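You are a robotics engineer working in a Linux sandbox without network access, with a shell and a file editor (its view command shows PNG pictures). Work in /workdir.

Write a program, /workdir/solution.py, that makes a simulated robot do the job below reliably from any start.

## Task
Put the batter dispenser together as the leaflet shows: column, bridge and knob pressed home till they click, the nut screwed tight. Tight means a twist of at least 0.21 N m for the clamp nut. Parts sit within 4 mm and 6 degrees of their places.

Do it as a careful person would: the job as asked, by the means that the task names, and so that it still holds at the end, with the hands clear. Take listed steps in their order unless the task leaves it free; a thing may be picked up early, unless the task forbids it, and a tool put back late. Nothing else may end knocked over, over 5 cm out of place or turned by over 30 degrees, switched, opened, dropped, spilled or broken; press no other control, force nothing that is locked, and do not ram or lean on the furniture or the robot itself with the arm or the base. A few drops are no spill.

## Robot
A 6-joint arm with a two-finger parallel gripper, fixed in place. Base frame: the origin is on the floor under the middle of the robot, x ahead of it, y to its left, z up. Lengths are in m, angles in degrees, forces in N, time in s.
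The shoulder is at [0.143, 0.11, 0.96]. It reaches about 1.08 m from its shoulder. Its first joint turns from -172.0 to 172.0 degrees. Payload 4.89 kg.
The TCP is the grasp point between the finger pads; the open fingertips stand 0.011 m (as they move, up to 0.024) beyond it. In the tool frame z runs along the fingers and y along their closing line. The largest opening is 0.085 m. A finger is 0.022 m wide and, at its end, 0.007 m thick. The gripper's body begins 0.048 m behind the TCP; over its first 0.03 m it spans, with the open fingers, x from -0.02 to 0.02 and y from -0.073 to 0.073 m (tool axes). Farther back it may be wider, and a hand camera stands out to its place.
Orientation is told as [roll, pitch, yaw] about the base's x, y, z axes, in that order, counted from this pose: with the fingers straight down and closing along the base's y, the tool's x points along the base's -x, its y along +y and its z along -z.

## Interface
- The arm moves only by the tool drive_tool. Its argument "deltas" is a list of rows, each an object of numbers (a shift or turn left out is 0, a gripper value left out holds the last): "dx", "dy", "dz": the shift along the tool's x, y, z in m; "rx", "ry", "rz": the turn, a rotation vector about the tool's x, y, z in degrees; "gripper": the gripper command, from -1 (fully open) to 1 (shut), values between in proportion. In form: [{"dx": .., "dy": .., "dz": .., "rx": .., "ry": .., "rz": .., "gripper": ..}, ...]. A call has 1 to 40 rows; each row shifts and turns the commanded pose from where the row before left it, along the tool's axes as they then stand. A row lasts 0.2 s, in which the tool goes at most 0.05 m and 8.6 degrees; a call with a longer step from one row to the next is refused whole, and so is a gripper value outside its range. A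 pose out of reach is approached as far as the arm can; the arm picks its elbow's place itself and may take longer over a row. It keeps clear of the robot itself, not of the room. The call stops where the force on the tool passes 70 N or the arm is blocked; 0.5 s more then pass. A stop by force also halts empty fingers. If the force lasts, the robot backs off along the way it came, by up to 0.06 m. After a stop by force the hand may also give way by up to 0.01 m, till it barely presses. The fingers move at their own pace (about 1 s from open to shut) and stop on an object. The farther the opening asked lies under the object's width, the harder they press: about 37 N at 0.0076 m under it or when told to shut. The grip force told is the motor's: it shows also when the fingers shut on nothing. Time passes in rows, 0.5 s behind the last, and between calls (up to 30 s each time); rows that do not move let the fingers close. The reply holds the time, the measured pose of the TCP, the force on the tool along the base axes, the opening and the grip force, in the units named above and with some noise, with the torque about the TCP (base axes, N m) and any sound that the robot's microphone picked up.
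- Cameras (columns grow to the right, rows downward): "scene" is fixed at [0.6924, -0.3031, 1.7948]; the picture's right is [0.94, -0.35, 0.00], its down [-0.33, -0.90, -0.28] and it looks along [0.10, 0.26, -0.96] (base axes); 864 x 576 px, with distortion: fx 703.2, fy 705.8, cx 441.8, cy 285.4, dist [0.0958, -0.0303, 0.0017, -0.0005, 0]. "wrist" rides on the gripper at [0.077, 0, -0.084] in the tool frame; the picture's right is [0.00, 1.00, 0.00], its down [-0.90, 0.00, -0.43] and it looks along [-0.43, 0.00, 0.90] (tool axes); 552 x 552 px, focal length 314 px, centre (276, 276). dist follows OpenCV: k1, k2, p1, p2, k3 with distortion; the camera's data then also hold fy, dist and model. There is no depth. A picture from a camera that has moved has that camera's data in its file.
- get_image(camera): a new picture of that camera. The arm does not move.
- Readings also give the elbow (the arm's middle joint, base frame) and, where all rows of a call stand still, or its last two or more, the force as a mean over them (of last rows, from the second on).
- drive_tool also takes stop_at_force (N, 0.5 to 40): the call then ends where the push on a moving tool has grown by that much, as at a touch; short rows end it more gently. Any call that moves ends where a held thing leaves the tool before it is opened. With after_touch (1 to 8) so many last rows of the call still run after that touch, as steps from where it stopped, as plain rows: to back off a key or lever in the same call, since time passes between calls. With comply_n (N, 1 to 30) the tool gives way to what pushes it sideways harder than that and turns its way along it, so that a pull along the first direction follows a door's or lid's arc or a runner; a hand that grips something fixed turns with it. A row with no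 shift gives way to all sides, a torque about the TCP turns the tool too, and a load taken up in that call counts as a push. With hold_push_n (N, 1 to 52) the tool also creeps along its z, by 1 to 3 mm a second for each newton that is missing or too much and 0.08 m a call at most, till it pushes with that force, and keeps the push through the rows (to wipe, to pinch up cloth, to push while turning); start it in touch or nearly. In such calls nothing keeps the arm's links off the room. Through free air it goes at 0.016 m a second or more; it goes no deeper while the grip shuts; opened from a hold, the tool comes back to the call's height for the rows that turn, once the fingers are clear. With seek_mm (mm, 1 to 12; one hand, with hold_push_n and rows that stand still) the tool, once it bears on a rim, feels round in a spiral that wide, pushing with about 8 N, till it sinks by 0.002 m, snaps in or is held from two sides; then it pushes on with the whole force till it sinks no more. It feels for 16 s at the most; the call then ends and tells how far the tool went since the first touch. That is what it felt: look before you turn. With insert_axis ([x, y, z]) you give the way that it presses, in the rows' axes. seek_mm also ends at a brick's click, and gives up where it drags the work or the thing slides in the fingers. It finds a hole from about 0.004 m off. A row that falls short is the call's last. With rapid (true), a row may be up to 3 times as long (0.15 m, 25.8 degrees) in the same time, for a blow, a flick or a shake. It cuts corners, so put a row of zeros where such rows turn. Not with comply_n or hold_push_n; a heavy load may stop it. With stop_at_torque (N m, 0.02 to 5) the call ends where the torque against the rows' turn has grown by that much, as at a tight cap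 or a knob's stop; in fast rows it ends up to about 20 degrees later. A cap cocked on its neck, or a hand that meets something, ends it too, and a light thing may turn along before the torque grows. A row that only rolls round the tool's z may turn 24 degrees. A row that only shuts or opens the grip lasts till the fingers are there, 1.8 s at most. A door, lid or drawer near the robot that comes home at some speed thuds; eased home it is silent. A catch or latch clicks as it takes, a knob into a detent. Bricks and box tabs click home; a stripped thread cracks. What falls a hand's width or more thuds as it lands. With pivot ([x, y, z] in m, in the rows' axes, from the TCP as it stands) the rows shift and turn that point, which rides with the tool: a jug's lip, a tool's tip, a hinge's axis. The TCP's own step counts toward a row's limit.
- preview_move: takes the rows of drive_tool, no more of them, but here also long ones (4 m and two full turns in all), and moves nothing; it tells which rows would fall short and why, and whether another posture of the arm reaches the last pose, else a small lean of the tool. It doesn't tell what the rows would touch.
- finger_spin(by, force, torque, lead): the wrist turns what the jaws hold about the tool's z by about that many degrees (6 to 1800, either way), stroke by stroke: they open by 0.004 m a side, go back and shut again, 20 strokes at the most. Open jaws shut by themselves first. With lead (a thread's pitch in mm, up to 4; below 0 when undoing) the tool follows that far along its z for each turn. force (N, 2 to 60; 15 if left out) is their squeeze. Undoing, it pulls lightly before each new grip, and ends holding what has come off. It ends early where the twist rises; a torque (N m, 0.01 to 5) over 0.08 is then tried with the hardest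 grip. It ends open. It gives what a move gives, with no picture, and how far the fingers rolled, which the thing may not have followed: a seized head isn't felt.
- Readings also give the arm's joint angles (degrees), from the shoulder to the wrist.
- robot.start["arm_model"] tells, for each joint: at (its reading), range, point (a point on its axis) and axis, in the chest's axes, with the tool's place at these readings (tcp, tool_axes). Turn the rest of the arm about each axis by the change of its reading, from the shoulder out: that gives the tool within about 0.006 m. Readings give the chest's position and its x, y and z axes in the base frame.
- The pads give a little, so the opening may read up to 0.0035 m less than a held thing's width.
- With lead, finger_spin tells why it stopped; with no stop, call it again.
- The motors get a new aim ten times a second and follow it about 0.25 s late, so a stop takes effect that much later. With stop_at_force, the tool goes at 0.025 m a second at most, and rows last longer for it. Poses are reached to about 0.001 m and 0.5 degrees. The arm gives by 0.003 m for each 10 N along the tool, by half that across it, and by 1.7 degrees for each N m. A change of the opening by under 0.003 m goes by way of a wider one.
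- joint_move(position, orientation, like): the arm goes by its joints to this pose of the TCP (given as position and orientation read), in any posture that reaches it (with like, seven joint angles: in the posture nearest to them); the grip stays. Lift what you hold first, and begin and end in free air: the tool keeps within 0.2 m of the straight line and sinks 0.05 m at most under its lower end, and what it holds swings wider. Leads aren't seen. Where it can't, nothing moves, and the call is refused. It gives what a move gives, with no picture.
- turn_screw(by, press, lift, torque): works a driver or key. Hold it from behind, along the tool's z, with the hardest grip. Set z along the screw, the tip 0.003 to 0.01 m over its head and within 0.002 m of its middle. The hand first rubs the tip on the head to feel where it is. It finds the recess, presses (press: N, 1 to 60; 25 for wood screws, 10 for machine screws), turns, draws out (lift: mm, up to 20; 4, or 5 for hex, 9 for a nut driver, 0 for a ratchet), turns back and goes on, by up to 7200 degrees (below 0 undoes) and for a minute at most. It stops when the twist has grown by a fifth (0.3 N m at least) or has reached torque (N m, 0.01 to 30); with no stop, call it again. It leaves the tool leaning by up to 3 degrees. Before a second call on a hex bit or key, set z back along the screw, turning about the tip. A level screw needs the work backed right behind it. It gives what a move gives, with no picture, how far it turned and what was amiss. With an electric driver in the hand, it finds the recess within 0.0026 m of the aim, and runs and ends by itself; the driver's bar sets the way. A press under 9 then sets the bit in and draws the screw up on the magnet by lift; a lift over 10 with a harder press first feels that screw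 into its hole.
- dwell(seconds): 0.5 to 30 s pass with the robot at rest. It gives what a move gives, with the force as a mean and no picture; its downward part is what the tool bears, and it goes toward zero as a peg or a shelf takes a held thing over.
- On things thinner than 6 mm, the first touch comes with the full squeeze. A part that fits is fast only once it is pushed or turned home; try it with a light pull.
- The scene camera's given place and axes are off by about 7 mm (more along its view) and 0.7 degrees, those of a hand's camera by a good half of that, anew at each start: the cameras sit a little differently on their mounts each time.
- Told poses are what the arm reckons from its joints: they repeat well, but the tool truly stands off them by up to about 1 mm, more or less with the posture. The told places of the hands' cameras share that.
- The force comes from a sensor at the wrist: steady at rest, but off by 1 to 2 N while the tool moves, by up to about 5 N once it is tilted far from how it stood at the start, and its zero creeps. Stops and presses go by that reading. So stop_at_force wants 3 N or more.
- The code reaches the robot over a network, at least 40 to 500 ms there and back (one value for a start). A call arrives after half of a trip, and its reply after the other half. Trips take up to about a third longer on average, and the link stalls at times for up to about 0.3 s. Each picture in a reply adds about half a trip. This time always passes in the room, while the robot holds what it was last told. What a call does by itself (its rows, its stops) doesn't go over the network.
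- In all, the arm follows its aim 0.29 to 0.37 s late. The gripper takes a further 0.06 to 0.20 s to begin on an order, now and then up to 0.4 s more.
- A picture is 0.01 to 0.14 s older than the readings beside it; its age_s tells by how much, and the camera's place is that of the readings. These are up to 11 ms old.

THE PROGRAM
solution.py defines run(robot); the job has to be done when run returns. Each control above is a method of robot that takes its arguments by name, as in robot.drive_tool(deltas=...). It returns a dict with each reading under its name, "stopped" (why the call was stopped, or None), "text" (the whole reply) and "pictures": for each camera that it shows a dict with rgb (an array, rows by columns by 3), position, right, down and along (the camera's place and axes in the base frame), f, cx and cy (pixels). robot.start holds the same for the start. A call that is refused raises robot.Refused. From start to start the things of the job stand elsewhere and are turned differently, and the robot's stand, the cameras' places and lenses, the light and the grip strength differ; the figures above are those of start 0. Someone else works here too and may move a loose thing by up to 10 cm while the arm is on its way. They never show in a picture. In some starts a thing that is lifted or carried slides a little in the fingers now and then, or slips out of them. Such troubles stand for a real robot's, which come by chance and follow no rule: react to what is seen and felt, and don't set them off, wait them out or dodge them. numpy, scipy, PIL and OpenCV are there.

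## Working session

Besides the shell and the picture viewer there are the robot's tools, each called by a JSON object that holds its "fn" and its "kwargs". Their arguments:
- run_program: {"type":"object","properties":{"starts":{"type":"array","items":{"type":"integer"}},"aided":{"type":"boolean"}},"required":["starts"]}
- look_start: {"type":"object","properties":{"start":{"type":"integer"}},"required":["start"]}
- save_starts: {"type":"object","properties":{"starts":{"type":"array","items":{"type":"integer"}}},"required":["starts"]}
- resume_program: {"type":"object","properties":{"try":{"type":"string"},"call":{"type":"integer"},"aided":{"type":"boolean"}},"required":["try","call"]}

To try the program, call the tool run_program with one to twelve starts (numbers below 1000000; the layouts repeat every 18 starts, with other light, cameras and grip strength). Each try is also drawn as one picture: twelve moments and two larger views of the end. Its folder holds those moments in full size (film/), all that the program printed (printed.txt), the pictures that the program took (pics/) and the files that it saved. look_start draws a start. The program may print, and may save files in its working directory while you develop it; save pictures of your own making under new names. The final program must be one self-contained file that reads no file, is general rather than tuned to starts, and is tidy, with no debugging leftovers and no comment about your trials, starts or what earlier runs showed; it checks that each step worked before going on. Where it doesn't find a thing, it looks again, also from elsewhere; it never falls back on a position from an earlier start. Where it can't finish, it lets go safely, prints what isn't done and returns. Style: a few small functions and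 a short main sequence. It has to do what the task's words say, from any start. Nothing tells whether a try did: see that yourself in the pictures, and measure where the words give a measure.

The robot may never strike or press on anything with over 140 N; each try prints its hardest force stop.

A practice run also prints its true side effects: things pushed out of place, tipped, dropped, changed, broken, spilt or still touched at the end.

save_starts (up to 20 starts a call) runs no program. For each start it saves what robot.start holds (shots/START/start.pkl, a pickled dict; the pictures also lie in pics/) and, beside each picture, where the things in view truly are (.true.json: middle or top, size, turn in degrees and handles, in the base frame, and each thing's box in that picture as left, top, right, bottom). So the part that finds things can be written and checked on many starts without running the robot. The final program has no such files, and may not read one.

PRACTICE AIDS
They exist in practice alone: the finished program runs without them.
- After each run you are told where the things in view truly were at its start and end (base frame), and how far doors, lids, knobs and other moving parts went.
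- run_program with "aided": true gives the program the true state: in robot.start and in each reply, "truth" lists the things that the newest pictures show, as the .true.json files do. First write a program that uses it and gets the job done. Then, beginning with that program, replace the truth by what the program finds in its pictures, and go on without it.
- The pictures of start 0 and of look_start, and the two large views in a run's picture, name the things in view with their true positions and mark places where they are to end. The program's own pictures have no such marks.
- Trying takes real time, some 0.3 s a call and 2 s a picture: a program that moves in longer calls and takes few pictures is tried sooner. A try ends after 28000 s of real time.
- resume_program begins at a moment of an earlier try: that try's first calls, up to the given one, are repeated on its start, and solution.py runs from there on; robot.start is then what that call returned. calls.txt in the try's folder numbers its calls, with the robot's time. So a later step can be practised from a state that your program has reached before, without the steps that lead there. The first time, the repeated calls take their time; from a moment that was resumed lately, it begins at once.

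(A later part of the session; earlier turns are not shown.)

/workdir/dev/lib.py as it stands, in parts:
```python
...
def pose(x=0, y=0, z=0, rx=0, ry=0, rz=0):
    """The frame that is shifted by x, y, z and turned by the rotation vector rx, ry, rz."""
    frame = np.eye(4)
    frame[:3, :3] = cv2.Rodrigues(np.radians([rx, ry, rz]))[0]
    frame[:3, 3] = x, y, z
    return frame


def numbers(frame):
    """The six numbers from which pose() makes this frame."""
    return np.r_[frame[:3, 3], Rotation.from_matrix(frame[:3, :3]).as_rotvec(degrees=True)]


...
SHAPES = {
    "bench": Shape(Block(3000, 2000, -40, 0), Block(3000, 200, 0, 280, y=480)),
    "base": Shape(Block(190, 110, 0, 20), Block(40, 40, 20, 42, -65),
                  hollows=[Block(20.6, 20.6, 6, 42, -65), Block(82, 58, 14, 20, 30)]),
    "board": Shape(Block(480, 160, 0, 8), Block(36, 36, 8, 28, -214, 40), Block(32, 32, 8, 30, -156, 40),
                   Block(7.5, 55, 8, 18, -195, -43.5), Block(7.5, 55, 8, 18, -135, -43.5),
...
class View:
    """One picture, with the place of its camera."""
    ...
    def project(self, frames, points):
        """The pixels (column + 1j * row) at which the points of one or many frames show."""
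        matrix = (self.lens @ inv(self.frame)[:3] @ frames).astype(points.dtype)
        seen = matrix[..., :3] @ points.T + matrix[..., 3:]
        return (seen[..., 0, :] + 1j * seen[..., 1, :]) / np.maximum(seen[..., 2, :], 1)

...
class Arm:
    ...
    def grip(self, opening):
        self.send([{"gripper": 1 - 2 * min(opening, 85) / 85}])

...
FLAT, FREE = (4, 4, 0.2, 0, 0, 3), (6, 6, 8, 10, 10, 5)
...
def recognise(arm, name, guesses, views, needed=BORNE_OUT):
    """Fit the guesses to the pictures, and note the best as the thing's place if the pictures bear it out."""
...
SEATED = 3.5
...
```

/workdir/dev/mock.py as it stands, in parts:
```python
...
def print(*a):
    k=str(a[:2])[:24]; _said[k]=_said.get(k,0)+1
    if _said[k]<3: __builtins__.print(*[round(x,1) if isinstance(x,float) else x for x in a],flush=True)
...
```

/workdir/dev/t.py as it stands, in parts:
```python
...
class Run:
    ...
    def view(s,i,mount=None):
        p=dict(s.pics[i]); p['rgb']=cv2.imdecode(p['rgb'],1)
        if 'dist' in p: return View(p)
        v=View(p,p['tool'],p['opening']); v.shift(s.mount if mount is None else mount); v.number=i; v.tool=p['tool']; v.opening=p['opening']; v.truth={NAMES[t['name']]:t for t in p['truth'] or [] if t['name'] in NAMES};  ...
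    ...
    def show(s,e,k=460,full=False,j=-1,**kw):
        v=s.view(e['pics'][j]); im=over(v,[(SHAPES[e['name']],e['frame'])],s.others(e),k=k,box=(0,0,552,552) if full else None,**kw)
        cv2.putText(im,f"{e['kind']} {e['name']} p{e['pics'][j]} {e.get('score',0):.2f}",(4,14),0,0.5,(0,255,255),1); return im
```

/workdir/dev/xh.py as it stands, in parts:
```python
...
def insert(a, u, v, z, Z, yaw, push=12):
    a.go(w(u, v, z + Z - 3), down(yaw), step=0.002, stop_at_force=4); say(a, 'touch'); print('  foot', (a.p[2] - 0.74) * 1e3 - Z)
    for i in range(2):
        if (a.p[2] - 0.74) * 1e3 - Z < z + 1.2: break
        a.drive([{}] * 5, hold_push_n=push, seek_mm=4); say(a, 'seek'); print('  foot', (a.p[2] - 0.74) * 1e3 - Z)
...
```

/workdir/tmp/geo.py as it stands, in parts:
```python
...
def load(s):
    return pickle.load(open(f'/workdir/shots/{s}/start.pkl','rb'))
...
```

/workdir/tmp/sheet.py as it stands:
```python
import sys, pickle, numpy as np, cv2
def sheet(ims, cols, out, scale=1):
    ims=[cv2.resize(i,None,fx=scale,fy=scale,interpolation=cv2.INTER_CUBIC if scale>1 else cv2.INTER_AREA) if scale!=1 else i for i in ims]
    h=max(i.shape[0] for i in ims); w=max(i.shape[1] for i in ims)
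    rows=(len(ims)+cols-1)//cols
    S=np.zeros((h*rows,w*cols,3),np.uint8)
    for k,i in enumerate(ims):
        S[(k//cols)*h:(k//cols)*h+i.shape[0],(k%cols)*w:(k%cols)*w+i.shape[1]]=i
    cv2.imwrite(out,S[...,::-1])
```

View /workdir/runs/018_start6/film.png

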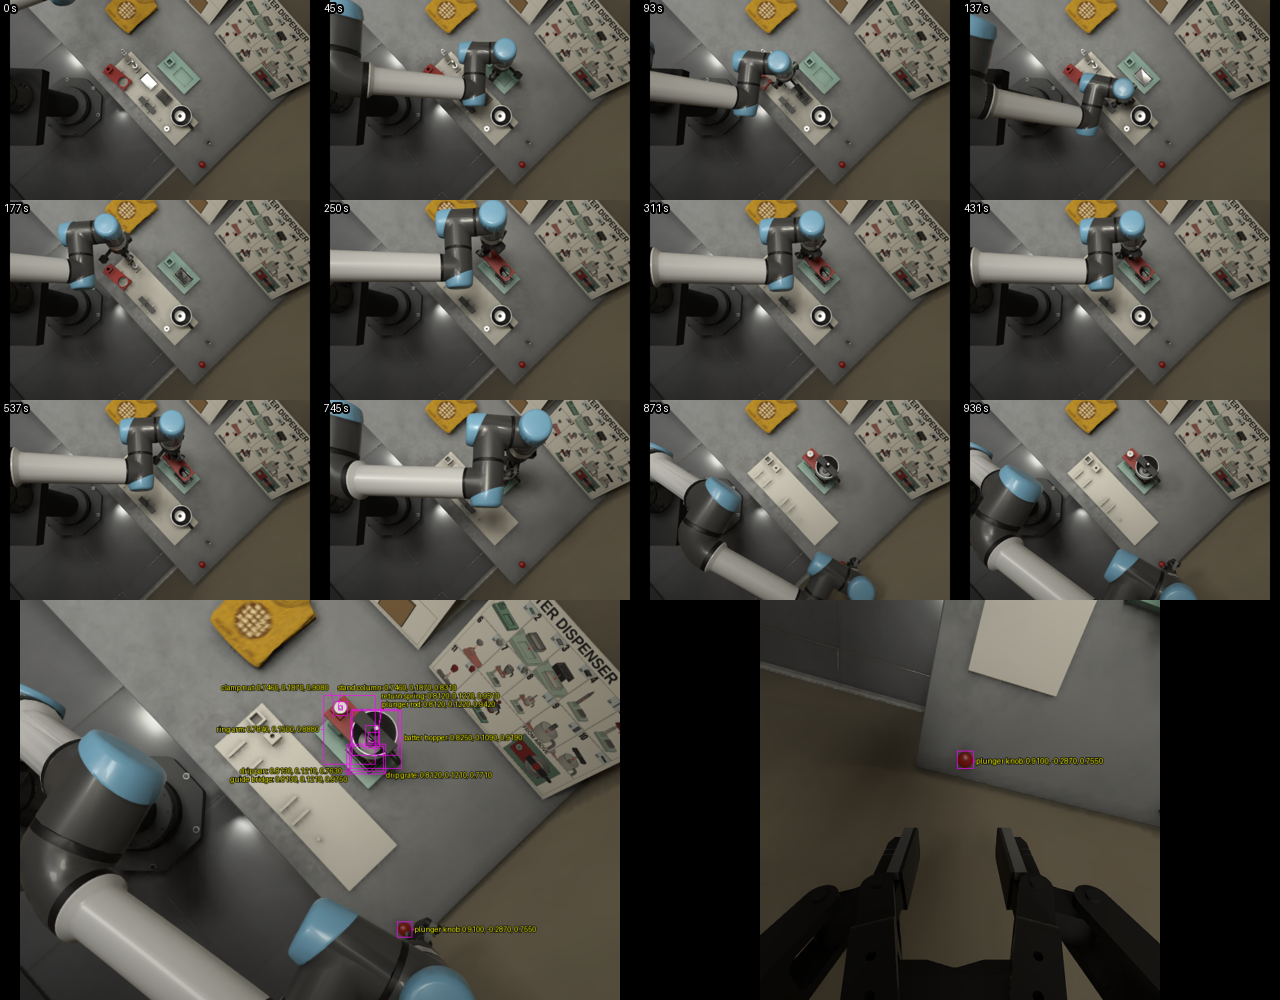

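```bash
cd /workdir; grep -m2 "Trying again: the arm was stopped" runs/018_start6/printed.txt | cut -c1-400; ls runs/018_start6/pics | tail -3; python - <<'E'
import cv2,numpy as np
a=cv2.imread('runs/018_start6/film/10_873s.png'); print(a.shape)
cv2.imwrite('tmp/a.png',(255*(a/255)**.6).astype(np.uint8))
E
```

```text
Trying again: the arm was stopped on its way: stopped in row 23: the force on the tool passed its limit at 70 N (the readings are from after the stop); the commanded pose is now the measured one.
Trying again: the arm was stopped on its way: stopped in row 7: the force on the tool passed its limit at 70 N (the readings are from after the stop); the commanded pose is now the measured one.
392_wrist.png
424_scene.json
424_scene.png
(400, 640, 3)
```

View /workdir/tmp/a.png

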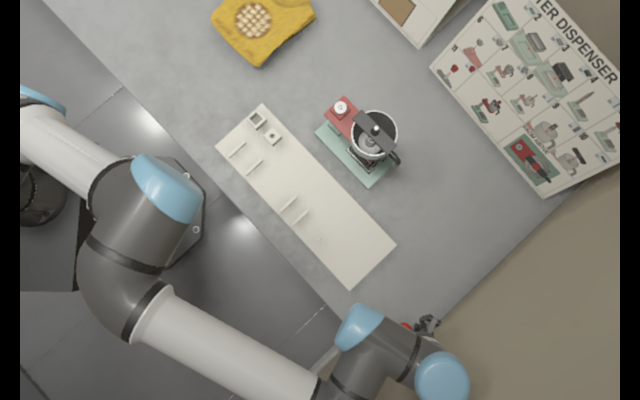

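```bash
cd /workdir; OMP_NUM_THREADS=1 python - <<'E'
import sys; sys.path.insert(0,'/workdir/dev')
from t import *
ims=[]
for n in ('18_6','18_0','18_12','18_9','18_10','18_3'):
    r=Run(n); B=r.log[-1]['places']['board']
    st=pickle.load(open(f'/workdir/shots/{n[3:]}/start.pkl','rb')); v=View(st['pictures']['scene'])
    im=(255*(np.clip(v.image,0,255)/255)**.6).astype(np.uint8)
    # shift so that the base matches
    b=recognise.__globals__['fit'](SHAPES['base'],r.log[0]['frame'],[v],[],FLAT)[0]@pose(y=-175)
    def L(a,c,col):
        p=v.project(b,np.linspace(a,c,30).astype(float)); 
        for q in p: cv2.circle(im,(int(q.real),int(q.imag)),1,col,-1)
    L((430,-140,0),(430,600,0),(255,0,0)); L((-900,-140,0),(430,-140,0),(255,0,0)); L((430,-900,-740),(430,100,-740),(0,0,255)); L((-900,560,0),(430,560,0),(0,255,0)); L((-900,380,0),(430,380,0),(0,255,255))
    ims.append(cv2.resize(im,None,fx=.75,fy=.75,interpolation=cv2.INTER_AREA))
sheet(ims,2,'/workdir/tmp/a.png')
E
```

```text
(no output)
```

View /workdir/tmp/a.png

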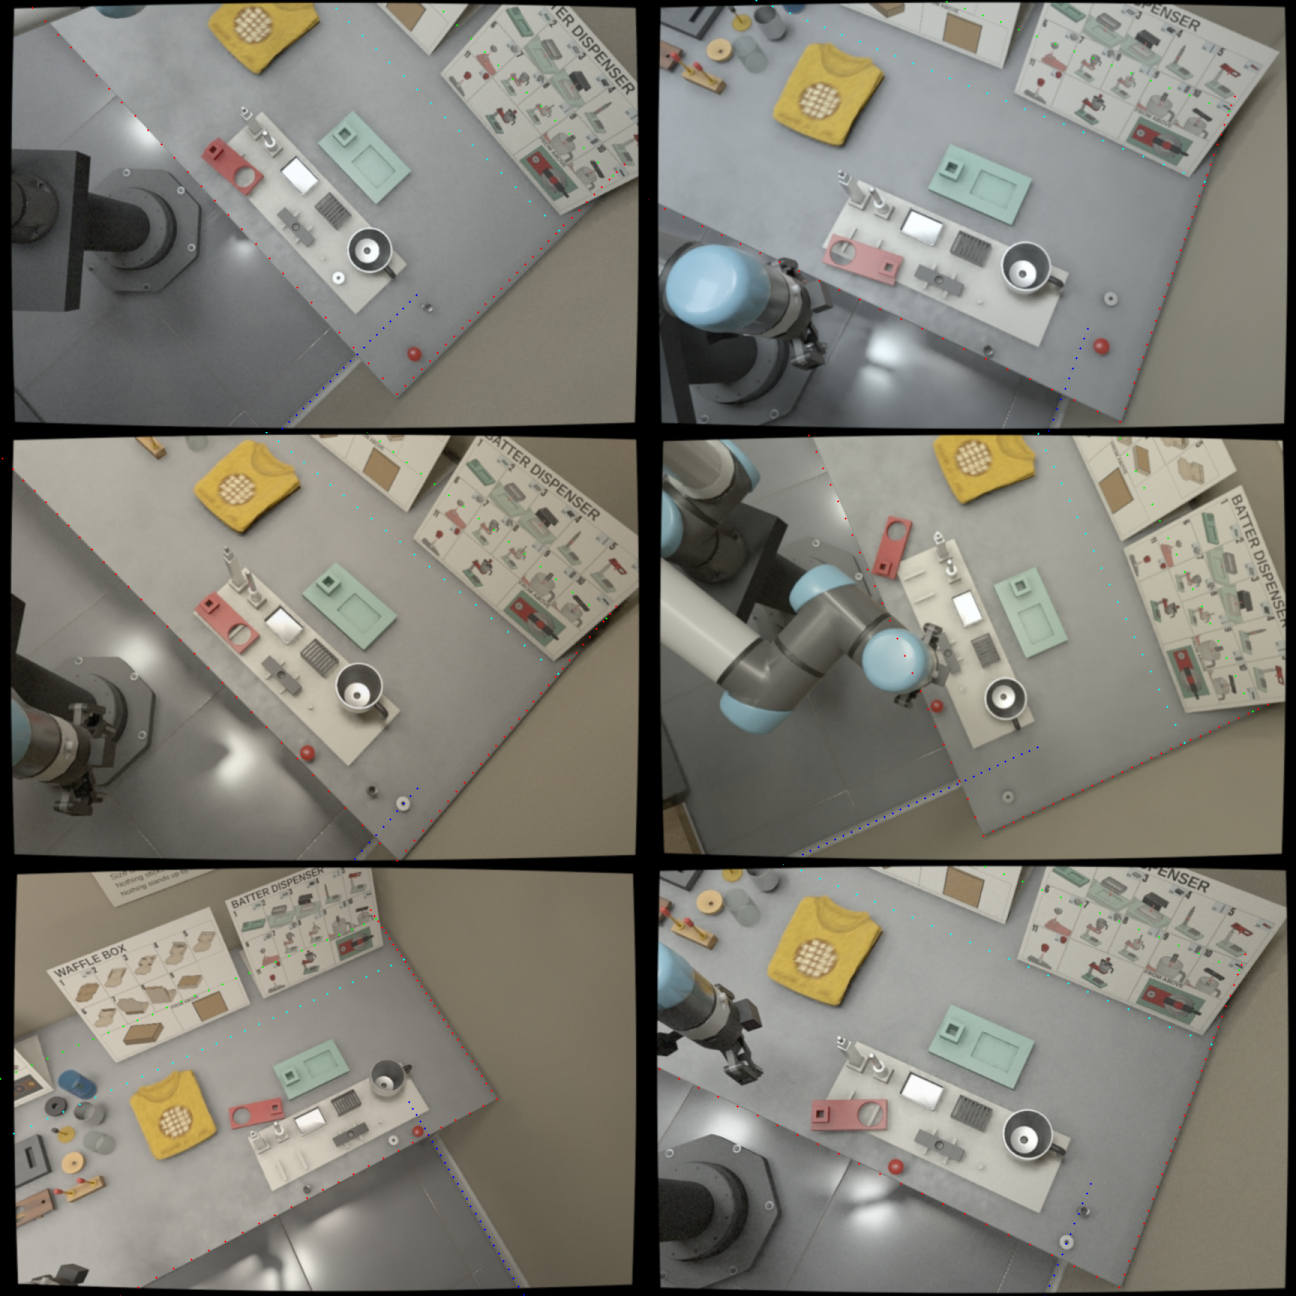

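```bash
cd /workdir
OMP_NUM_THREADS=1 python - <<'E'
import sys; sys.path.insert(0,'/workdir/dev')
from t import *
r=Run('18_6'); B=r.log[-1]['places']['board']; ims=[]
def ortho(v,F,u0,u1,v0,v1,z,s):
    U,V=np.meshgrid(np.arange(u0,u1,s),np.arange(v1,v0,-s)); p=v.project(F,np.c_[U.ravel(),V.ravel(),np.full(U.size,z)].astype(float)).reshape(U.shape)
    return (255*(np.clip(cv2.remap(v.image,p.real.astype(np.float32),p.imag.astype(np.float32),cv2.INTER_CUBIC),0,255)/255)**.6).astype(np.uint8)
for i in (8,61):
    im=ortho(r.view(i),B,330,480,-170,30,0,.5)
    for u in (420,430,440,450): im[::6,int((u-330)*2)]=(255,0,0)
    ims.append(im)
for n,i in (('18_0',None),('18_3',None),('18_10',None),('18_2',None)):
    r=Run(n); es=[e for e in r.log if e['name']=='hopper' and e['kind'] in('seen','held') and len(e['pics'])==1]
    print(n,[(e['kind'][0],e['pics'][-1],round(e['score'],2),int((numbers(e['frame'])[5]-e['truth']['hopper']['yaw']+180)%360-180),e['truth']['hopper']['yaw']) for e in es])
    ims+=[r.show(e,400,full=True) for e in es[:3]]
sheet(ims[:2]+ims[2:5]+ims[5:],5,'/workdir/tmp/a.png')
E
```

```text
18_0 [('s', 51, np.float64(0.07), 5, -49.0), ('s', 51, np.float64(0.45), -161, -49.0), ('s', 52, np.float64(0.51), -157, -49.0), ('h', 53, np.float64(0.39), -156, 111.0), ('s', 54, np.float64(0.59), -154, 112.0)]
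18_3 [('s', 49, np.float64(0.64), 1, -45.0), ('h', 50, np.float64(0.54), 0, -46.0), ('s', 51, np.float64(0.59), -3, -46.0), ('s', 52, np.float64(0.52), 5, -46.0), ('s', 53, np.float64(0.67), 9, -46.0), ('h', 54, np.float64(0.41), 8, -53.0), ('s', 55, np.float64(0.55), 15, -53.0), ('s', 56, np.float64(0.7), 17, -53.0), ('h', 57, np.float64(0.45), 16, -62.0), ('s', 58, np.float64(0.52), 13, -62.0)]
18_10 [('s', 72, np.float64(0.61), -3, -45.0), ('h', 73, np.float64(0.49), -6, -38.0), ('s', 74, np.float64(0.68), 1, -37.0), ('s', 75, np.float64(0.72), 1, -37.0), ('h', 76, np.float64(0.51), 0, -44.0), ('s', 77, np.float64(0.68), -6, -44.0), ('s', 78, np.float64(0.59), -10, -44.0), ('h', 79, np.float64(0.37), -8, -36.0), ('s', 80, np.float64(0.51), -12, -36.0), ('s', 81, np.float64(0.61), -13, -36.0), ('h', 82, np.float64(0.38), -11, -33.0), ('s', 83, np.float64(0.55), -13, -33.0)]
18_2 [('s', 89, np.float64(0.6), 9, -45.0), ('s', 90, np.float64(0.65), 6, -45.0), ('h', 91, np.float64(0.48), 6, -51.0), ('s', 92, np.float64(0.59), 3, -52.0)]
```

View /workdir/tmp/a.png

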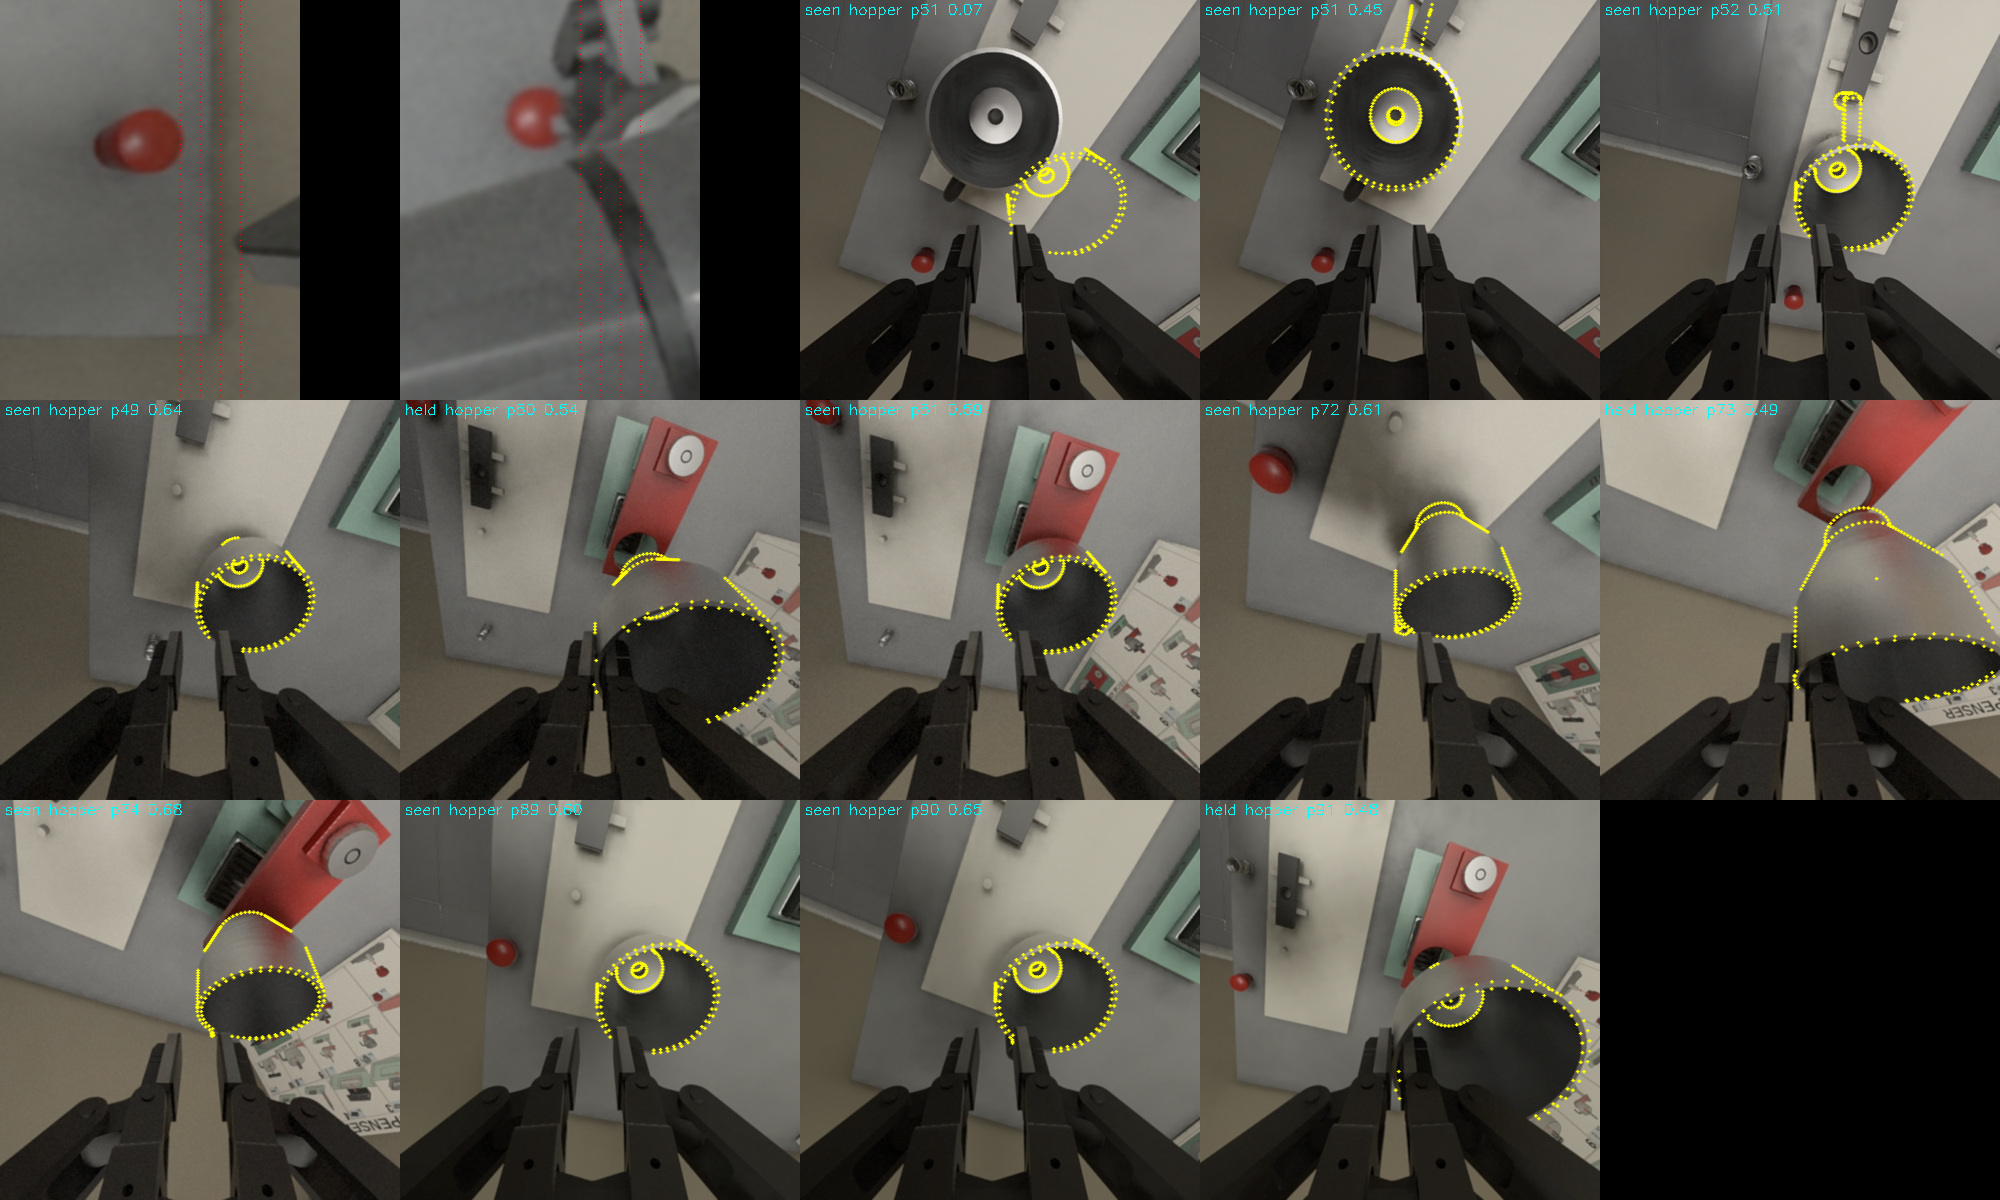

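```bash
cd /workdir; grep -h "stroke lean" runs/018_*/log.txt | awk '{printf "%s ", $NF}'; ls -d runs/018_* | sed 's/.*start//' | tr '\n' ' '; echo; grep -h "cpu" runs/018_*/printed.txt | tr '\n' ';'; echo; cat dev/mock.py; cat tmp/p1.py | head -40
```

```text
0.0 0.0 21.0 7.0 0.0 0.0 0.0 0.0 7.0 0.0 0.0 0.0 0 1 10 11 12 13 2 3 4 6 8 9 
clicks 1 cpu 454 clock 1036.0;clicks 3 cpu 48 clock 886.4;clicks 0 cpu 90 clock 1217.7;clicks 3 cpu 133 clock 1437.4;clicks 3 cpu 135 clock 819.1;clicks 3 cpu 50 clock 897.2;clicks 3 cpu 83 clock 1086.5;clicks 3 cpu 63 clock 962.4;clicks 3 cpu 156 clock 978.6;clicks 2 cpu 58 clock 935.3;clicks 1 cpu 81 clock 965.9;clicks 1 cpu 51 clock 868.8;
"""python dev/mock.py LAYOUT [drop:name:rx,ry,rz:u,v] [slide:name:mm] [skip:name]  -- kinematic stand-in for logic tests"""
import sys, os; sys.path.insert(0,'/workdir/dev')
from t import *
import lib
COL=dict(bench=(120,120,122),board=(190,185,170),base=(120,175,150),arm=(165,50,45),knob=(160,30,30),pan=(170,170,172),grate=(50,50,52),column=(150,150,150),nut=(185,185,185),hopper=(135,135,135),rod=(160,158,155),spring=(80,80,82),bridge=(45,45,48),hand=(35,33,30))
INV={v:k for k,v in NAMES.items()}
def render(cam,things,rng):
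    f,c=314,276; u,v=np.meshgrid(np.arange(552.),np.arange(552.))
    d=(unit(np.stack([(u-c)/f,(v-c)/f,np.ones_like(u)],-1))@cam[:3,:3].T).astype(np.float32); o=cam[:3,3]
    depth=np.where(d[...,2]<-1e-3,(740-o[2])/np.minimum(d[...,2],-1e-3),1e5); img=np.tile(np.array(COL['bench'],np.float32),(552,552,1))
    L=unit(np.array([.5,.25,.83]))
    for name,shape,fr in things:
        lo=put(inv(fr),o); ld=d@fr[:3,:3]
        with np.errstate(all='ignore'): a,b=(shape.low-lo)/ld,(shape.high-lo)/ld
        t0,t1=np.maximum(np.minimum(a,b).max(-1),5),np.maximum(a,b).min(-1); m=(t0<t1)&(t0<depth)
        idx=np.nonzero(m); t=t0[m]; e=t1[m]; dd=ld[m]; act=np.arange(len(t)); hit=np.zeros(len(t),bool)
        for _ in range(70):
            if not len(act): break
            s=shape.distance(lo+t[act,None]*dd[act]); h=s<0.04; hit[act[h]]=True; t[act]+=np.where(h,0,np.maximum(s,.08)); act=act[~h&(t[act]<e[act])]
        hit&=t<depth[idx]; p=lo+t[hit,None]*dd[hit]
        n=unit(np.stack([shape.distance(p+k*.1)-shape.distance(p-k*.1) for k in np.eye(3)],-1))@fr[:3,:3].T
        ii=(idx[0][hit],idx[1][hit]); depth[ii]=t[hit]; img[ii]=np.array(COL[name])*(0.62+0.45*(n@L)+(0 if name in('hand','board') else 0.006*np.minimum(p[:,2],30)-.12))[:,None]
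    return np.clip(cv2.GaussianBlur(img,(0,0),.7)+rng.normal(0,1.5,img.shape),0,255).astype(np.uint8)
_said={}
def print(*a):
    k=str(a[:2])[:24]; _said[k]=_said.get(k,0)+1
    if _said[k]<3: __builtins__.print(*[round(x,1) if isinstance(x,float) else x for x in a],flush=True)
class Mock:
    Refused=Exception
    def __init__(s,n,events):
        s.start=pickle.load(open(f'/workdir/shots/{n}/start.pkl','rb')); s.rng=np.random.default_rng(n); s.events=events
        T={NAMES[t['name']]:t for f in ('scene','wrist') for t in json.load(open(f'/workdir/shots/{n}/pics/000_{f}.true.json'))['things'] if t['name'] in NAMES}
        B=s.B=pose(*np.array(T['grate']['centre'][:2])*1000,740,0,0,-45)@pose(-40,-40); s.P={'board':B,'base':B@pose(0,175)}
        for i,(k,p) in enumerate(PARTS.items()):
            if p.home is not None: s.P[k]=B@p.home
            elif k in T:
                t=T[k]; s.P[k]=pose(*np.array(t['centre'])*1000,0,0,t['yaw'])@pose(z=-t['size'][2]*500)
                if k=='arm' and t['tilt']>3: s.P[k][2,3]=759
            else: s.P[k]=B@pose(20*i-60,-115)
        s.tool=Arm(s).tool; s.open=85; s.held=None; s.clock=0; s.turned=0; s.heard=[]; s.torque=0; s.snapped=set(); s.rows=0
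    def seat(s,k): return s.P['base']@PARTS[k].seat
    def reply(s,stopped=None):
        h,s.heard=', '.join(s.heard),[]
        return dict(position=s.tool[:3,3]/1000,orientation=Rotation.from_matrix(s.tool[:3,:3]@DOWN[:3,:3].T).as_euler('xyz',degrees=True),opening=s.open/1000,grip_force=40,wrist_force=[0,0,0],moment=[0,0,s.torque],stopped=stopped,heard=h,clock=s.clock)
    def others(s): return [(SHAPES[k],f) for k,f in s.P.items() if k!=s.held]+[(SHAPES['bench'],s.B)]
    def jaws(s,w):
        if s.held and w>s.open: 
            if s.held=='nut' and s.on: s.torque=0
            elif apart(s.seat(s.held),s.P[s.held])[0]>1.5: print('  mock: released',s.held,'off seat',numbers(inv(s.seat(s.held))@s.P[s.held]),'low',put(s.P[s.held],skin(SHAPES[s.held]))[:,2].min())
            s.held=None
        if w<s.open and not s.held:
            tip=fingertip(w); pts=grid(np.arange(-10,11,2.),np.arange(-s.open/2,s.open/2,.25),np.arange(fingertip(s.open)-36,fingertip(s.open),2))
            for k in list(PARTS)[::-1]:
                y=pts[distances([(SHAPES[k],s.P[k])],put(s.tool,pts),1)<0,1]
                if len(y) and np.ptp(y)+.25>w:
                    s.open=np.ptp(y)+.25+(1.2 if k=='hopper' else 0); s.held=k; s.rows=0; s.on=k=='nut' and apart(s.seat(k),s.P[k])[0]<9
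                    if not s.on: s.P[k]=s.tool@pose(y=-(y.max()+y.min())/2)@inv(s.tool)@s.P[k]
                    s.rel=inv(s.tool)@s.P[k]; return
        if not s.held: s.open=w
    def drive_tool(s,deltas,stop_at_force=None,stop_at_torque=None,seek_mm=None,**o):
        assert 1<=len(deltas)<=40; s.clock+=.8
        if seek_mm:
            print('  mock: seek',s.held,numbers(inv(s.seat(s.held))@s.P[s.held])); d=(s.seat(s.held)-s.P[s.held])[:3,3]
            if norm(d[:2])<4: s.tool=pose(*d)@s.tool; s.P[s.held]=s.tool@s.rel
        for r in deltas:
            v=np.array([r.get(k,0) for k in('dx','dy','dz','rx','ry','rz')])*(1000,1000,1000,1,1,1); s.clock+=.2
            assert norm(v[:3])<=50 and norm(v[3:])<=8.6,v
            if 'gripper' in r: s.jaws((1-r['gripper'])/2*85); continue
            goal=s.tool@pose(*v); st=posture(goal)
            if st.stretch>814 or abs(st.roll)>175: print('  mock: OUT OF REACH',st.stretch,st.roll)
            n=int(norm(v[:3])/(.5 if stop_at_force else 15))+1
            for _ in range(n):
                new=s.tool@pose(*v/n); k=s.held; down=new[2,3]<s.tool[2,3]-1e-3
                if k=='nut' and s.on:
                    s.turned-=numbers(new@inv(s.tool))[5]; s.torque=np.clip((s.turned-2200)*.02,0,.4); s.turned=min(s.turned,2220); s.P[k][2,3]=740+167.8-7.8*min(1,s.turned/2200); s.tool=new
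                    if stop_at_torque and s.torque>stop_at_torque: return s.reply('torque, as was asked')
                    continue
                gap=distances(s.others(),put(new,skin(hand(round(s.open)))),1).min()
                if k:
                    f=new@s.rel; d=(f-s.seat(k))[:3,3]
                    if norm(d[:2])<1.6 and tilt(f)<3 and d[2]<PARTS[k].entry+5:
                        if d[2]<0 and down:
                            if k in CLICKING and k not in s.snapped: s.snapped.add(k); s.heard.append('snap')
                            return s.reply('seat, as was asked')
                    elif down or s.rows>12: gap=min(gap,distances(s.others(),put(f,skin(SHAPES[k])),1).min())
                if gap<-.15 and (down or gap<-1.5) and v[2]>-.1:
                    if not stop_at_force: print('  mock: HIT',gap,k); return s.reply('force passed 70 N')
                    return s.reply('touch, as was asked')
                s.tool=new
                if k: s.P[k]=new@s.rel
            if s.held and not s.on:
                s.rows+=1
                for e in s.events:
                    if e[1]==s.held and s.rows==14 and e[0] in('drop','slide'):
                        s.events.remove(e); k=s.held
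                        if e[0]=='slide': s.rel=inv(s.tool)@pose(z=-float(e[2]))@s.P[k]; break
                        rx,ry,rz=eval(e[2]); u,w=eval(e[3]); f=pose(rz=rz)@pose(ry=ry)@pose(rx=rx); f=pose(*put(s.B,np.array([u,w,200]))-put(f,SHAPES[k].middle))@f
                        while distances(s.others(),put(f,skin(SHAPES[k])),1).min()>0.2: f=pose(z=-.2)@f
                        s.P[k]=f; s.held=None; s.open=0; s.heard.append('thud'); return s.reply('the held thing left the tool')
        return s.reply()
    def get_image(s,camera):
        if camera=='scene': return dict(pictures=s.start['pictures'],truth=s.truth())
        cam=s.tool@pose(77,0,-84); cam[:3,:3]=s.tool[:3,:3]@Rotation.from_matrix(np.c_[[0,1,0],[-.9,0,-.43],[-.43,0,.9]]).as_matrix()
        rgb=render(cam@pose(3,-2,2,.2,.1,0),[('hand',hand(round(s.open)),s.tool)]+[(k,SHAPES[k],f) for k,f in list(s.P.items())[::-1]],s.rng)
        return dict(pictures=dict(wrist=dict(rgb=rgb,position=cam[:3,3]/1000,right=cam[:3,0],down=cam[:3,1],along=cam[:3,2],f=314,cx=276,cy=276)),truth=s.truth())
    def truth(s): return [dict(name=INV[k],centre=(put(f,np.array(MIDDLE.get(k,SHAPES[k].middle)))/1000).tolist(),tilt=round(tilt(f)),yaw=np.degrees(np.arctan2(f[1,0],f[0,0]))) for k,f in s.P.items() if k!='base']
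if __name__=='__main__':
    n=int(sys.argv[1]); m=Mock(n,[a.split(':') for a in sys.argv[2:]]); d=f'/workdir/runs/900_start{os.environ.get("TAG",n)}'; os.makedirs(d,exist_ok=True); os.chdir(d)
    lib.run(m)
import sys; sys.path.insert(0,'/workdir/dev')
from t import *
NAMES={'drip pan':'pan','drip grate':'grate','ring arm':'arm','batter hopper':'hopper','plunger rod':'rod','return spring':'spring','stand column':'column','clamp nut':'nut','guide bridge':'bridge','plunger knob':'knob','draining board':'board'}
class R: pass
for n in (map(int,sys.argv[1:]) if len(sys.argv)>1 else range(18)):
    r=R(); r.start=pickle.load(open(f'shots/{n}/start.pkl','rb'))
    T={NAMES[t['name']]:t for f in ('scene','wrist') for t in json.load(open(f'shots/{n}/pics/000_{f}.true.json'))['things'] if t['name'] in NAMES}
    a=Arm(r); B=pose(*np.array(T['grate']['centre'][:2])*1000,740,0,0,-45)@pose(-40,-40)
    a.places={'bench':B,'board':B,'base':B@pose(0,175)}
    for k,p in PARTS.items():
        if p.home is not None: a.places[k]=B@p.home
        elif k in T:
            t=T[k]; c=np.array(t['centre'])*1000
            a.places[k]=pose(*c,0,0,t['yaw'])@pose(z=-t['size'][2]*500)
            if k=='arm' and t['tilt']>3: a.places[k][2,3]=760
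    out=[]; t0=time.time()
    for k,p in PARTS.items():
        if k in a.places:
            try:
                g,turn=plan(a,k); s=a.places['base']@p.seat@pose(rz=turn)
                lean=np.degrees(np.arccos(min(1,-g[2,2])))
                out.append(f"{k} {lean:.0f}/{room(a.places[k]@g,p.width,LIFT,(SHAPES[k],a.places[k]),a.things(k)):.0f},{room(s@g,p.width,p.entry+HOVER,(SHAPES[k],s),a.things(k)):.0f}"+(f't{turn}' if p.symmetry>15 and turn else ''))
            except Trouble as e: out.append(f'{k} NONE')
        a.places[k]=a.places['base']@(NUT_SEAT if k=='nut' else p.seat)
    print(n,' | '.join(out),round(time.time()-t0),flush=True)
```

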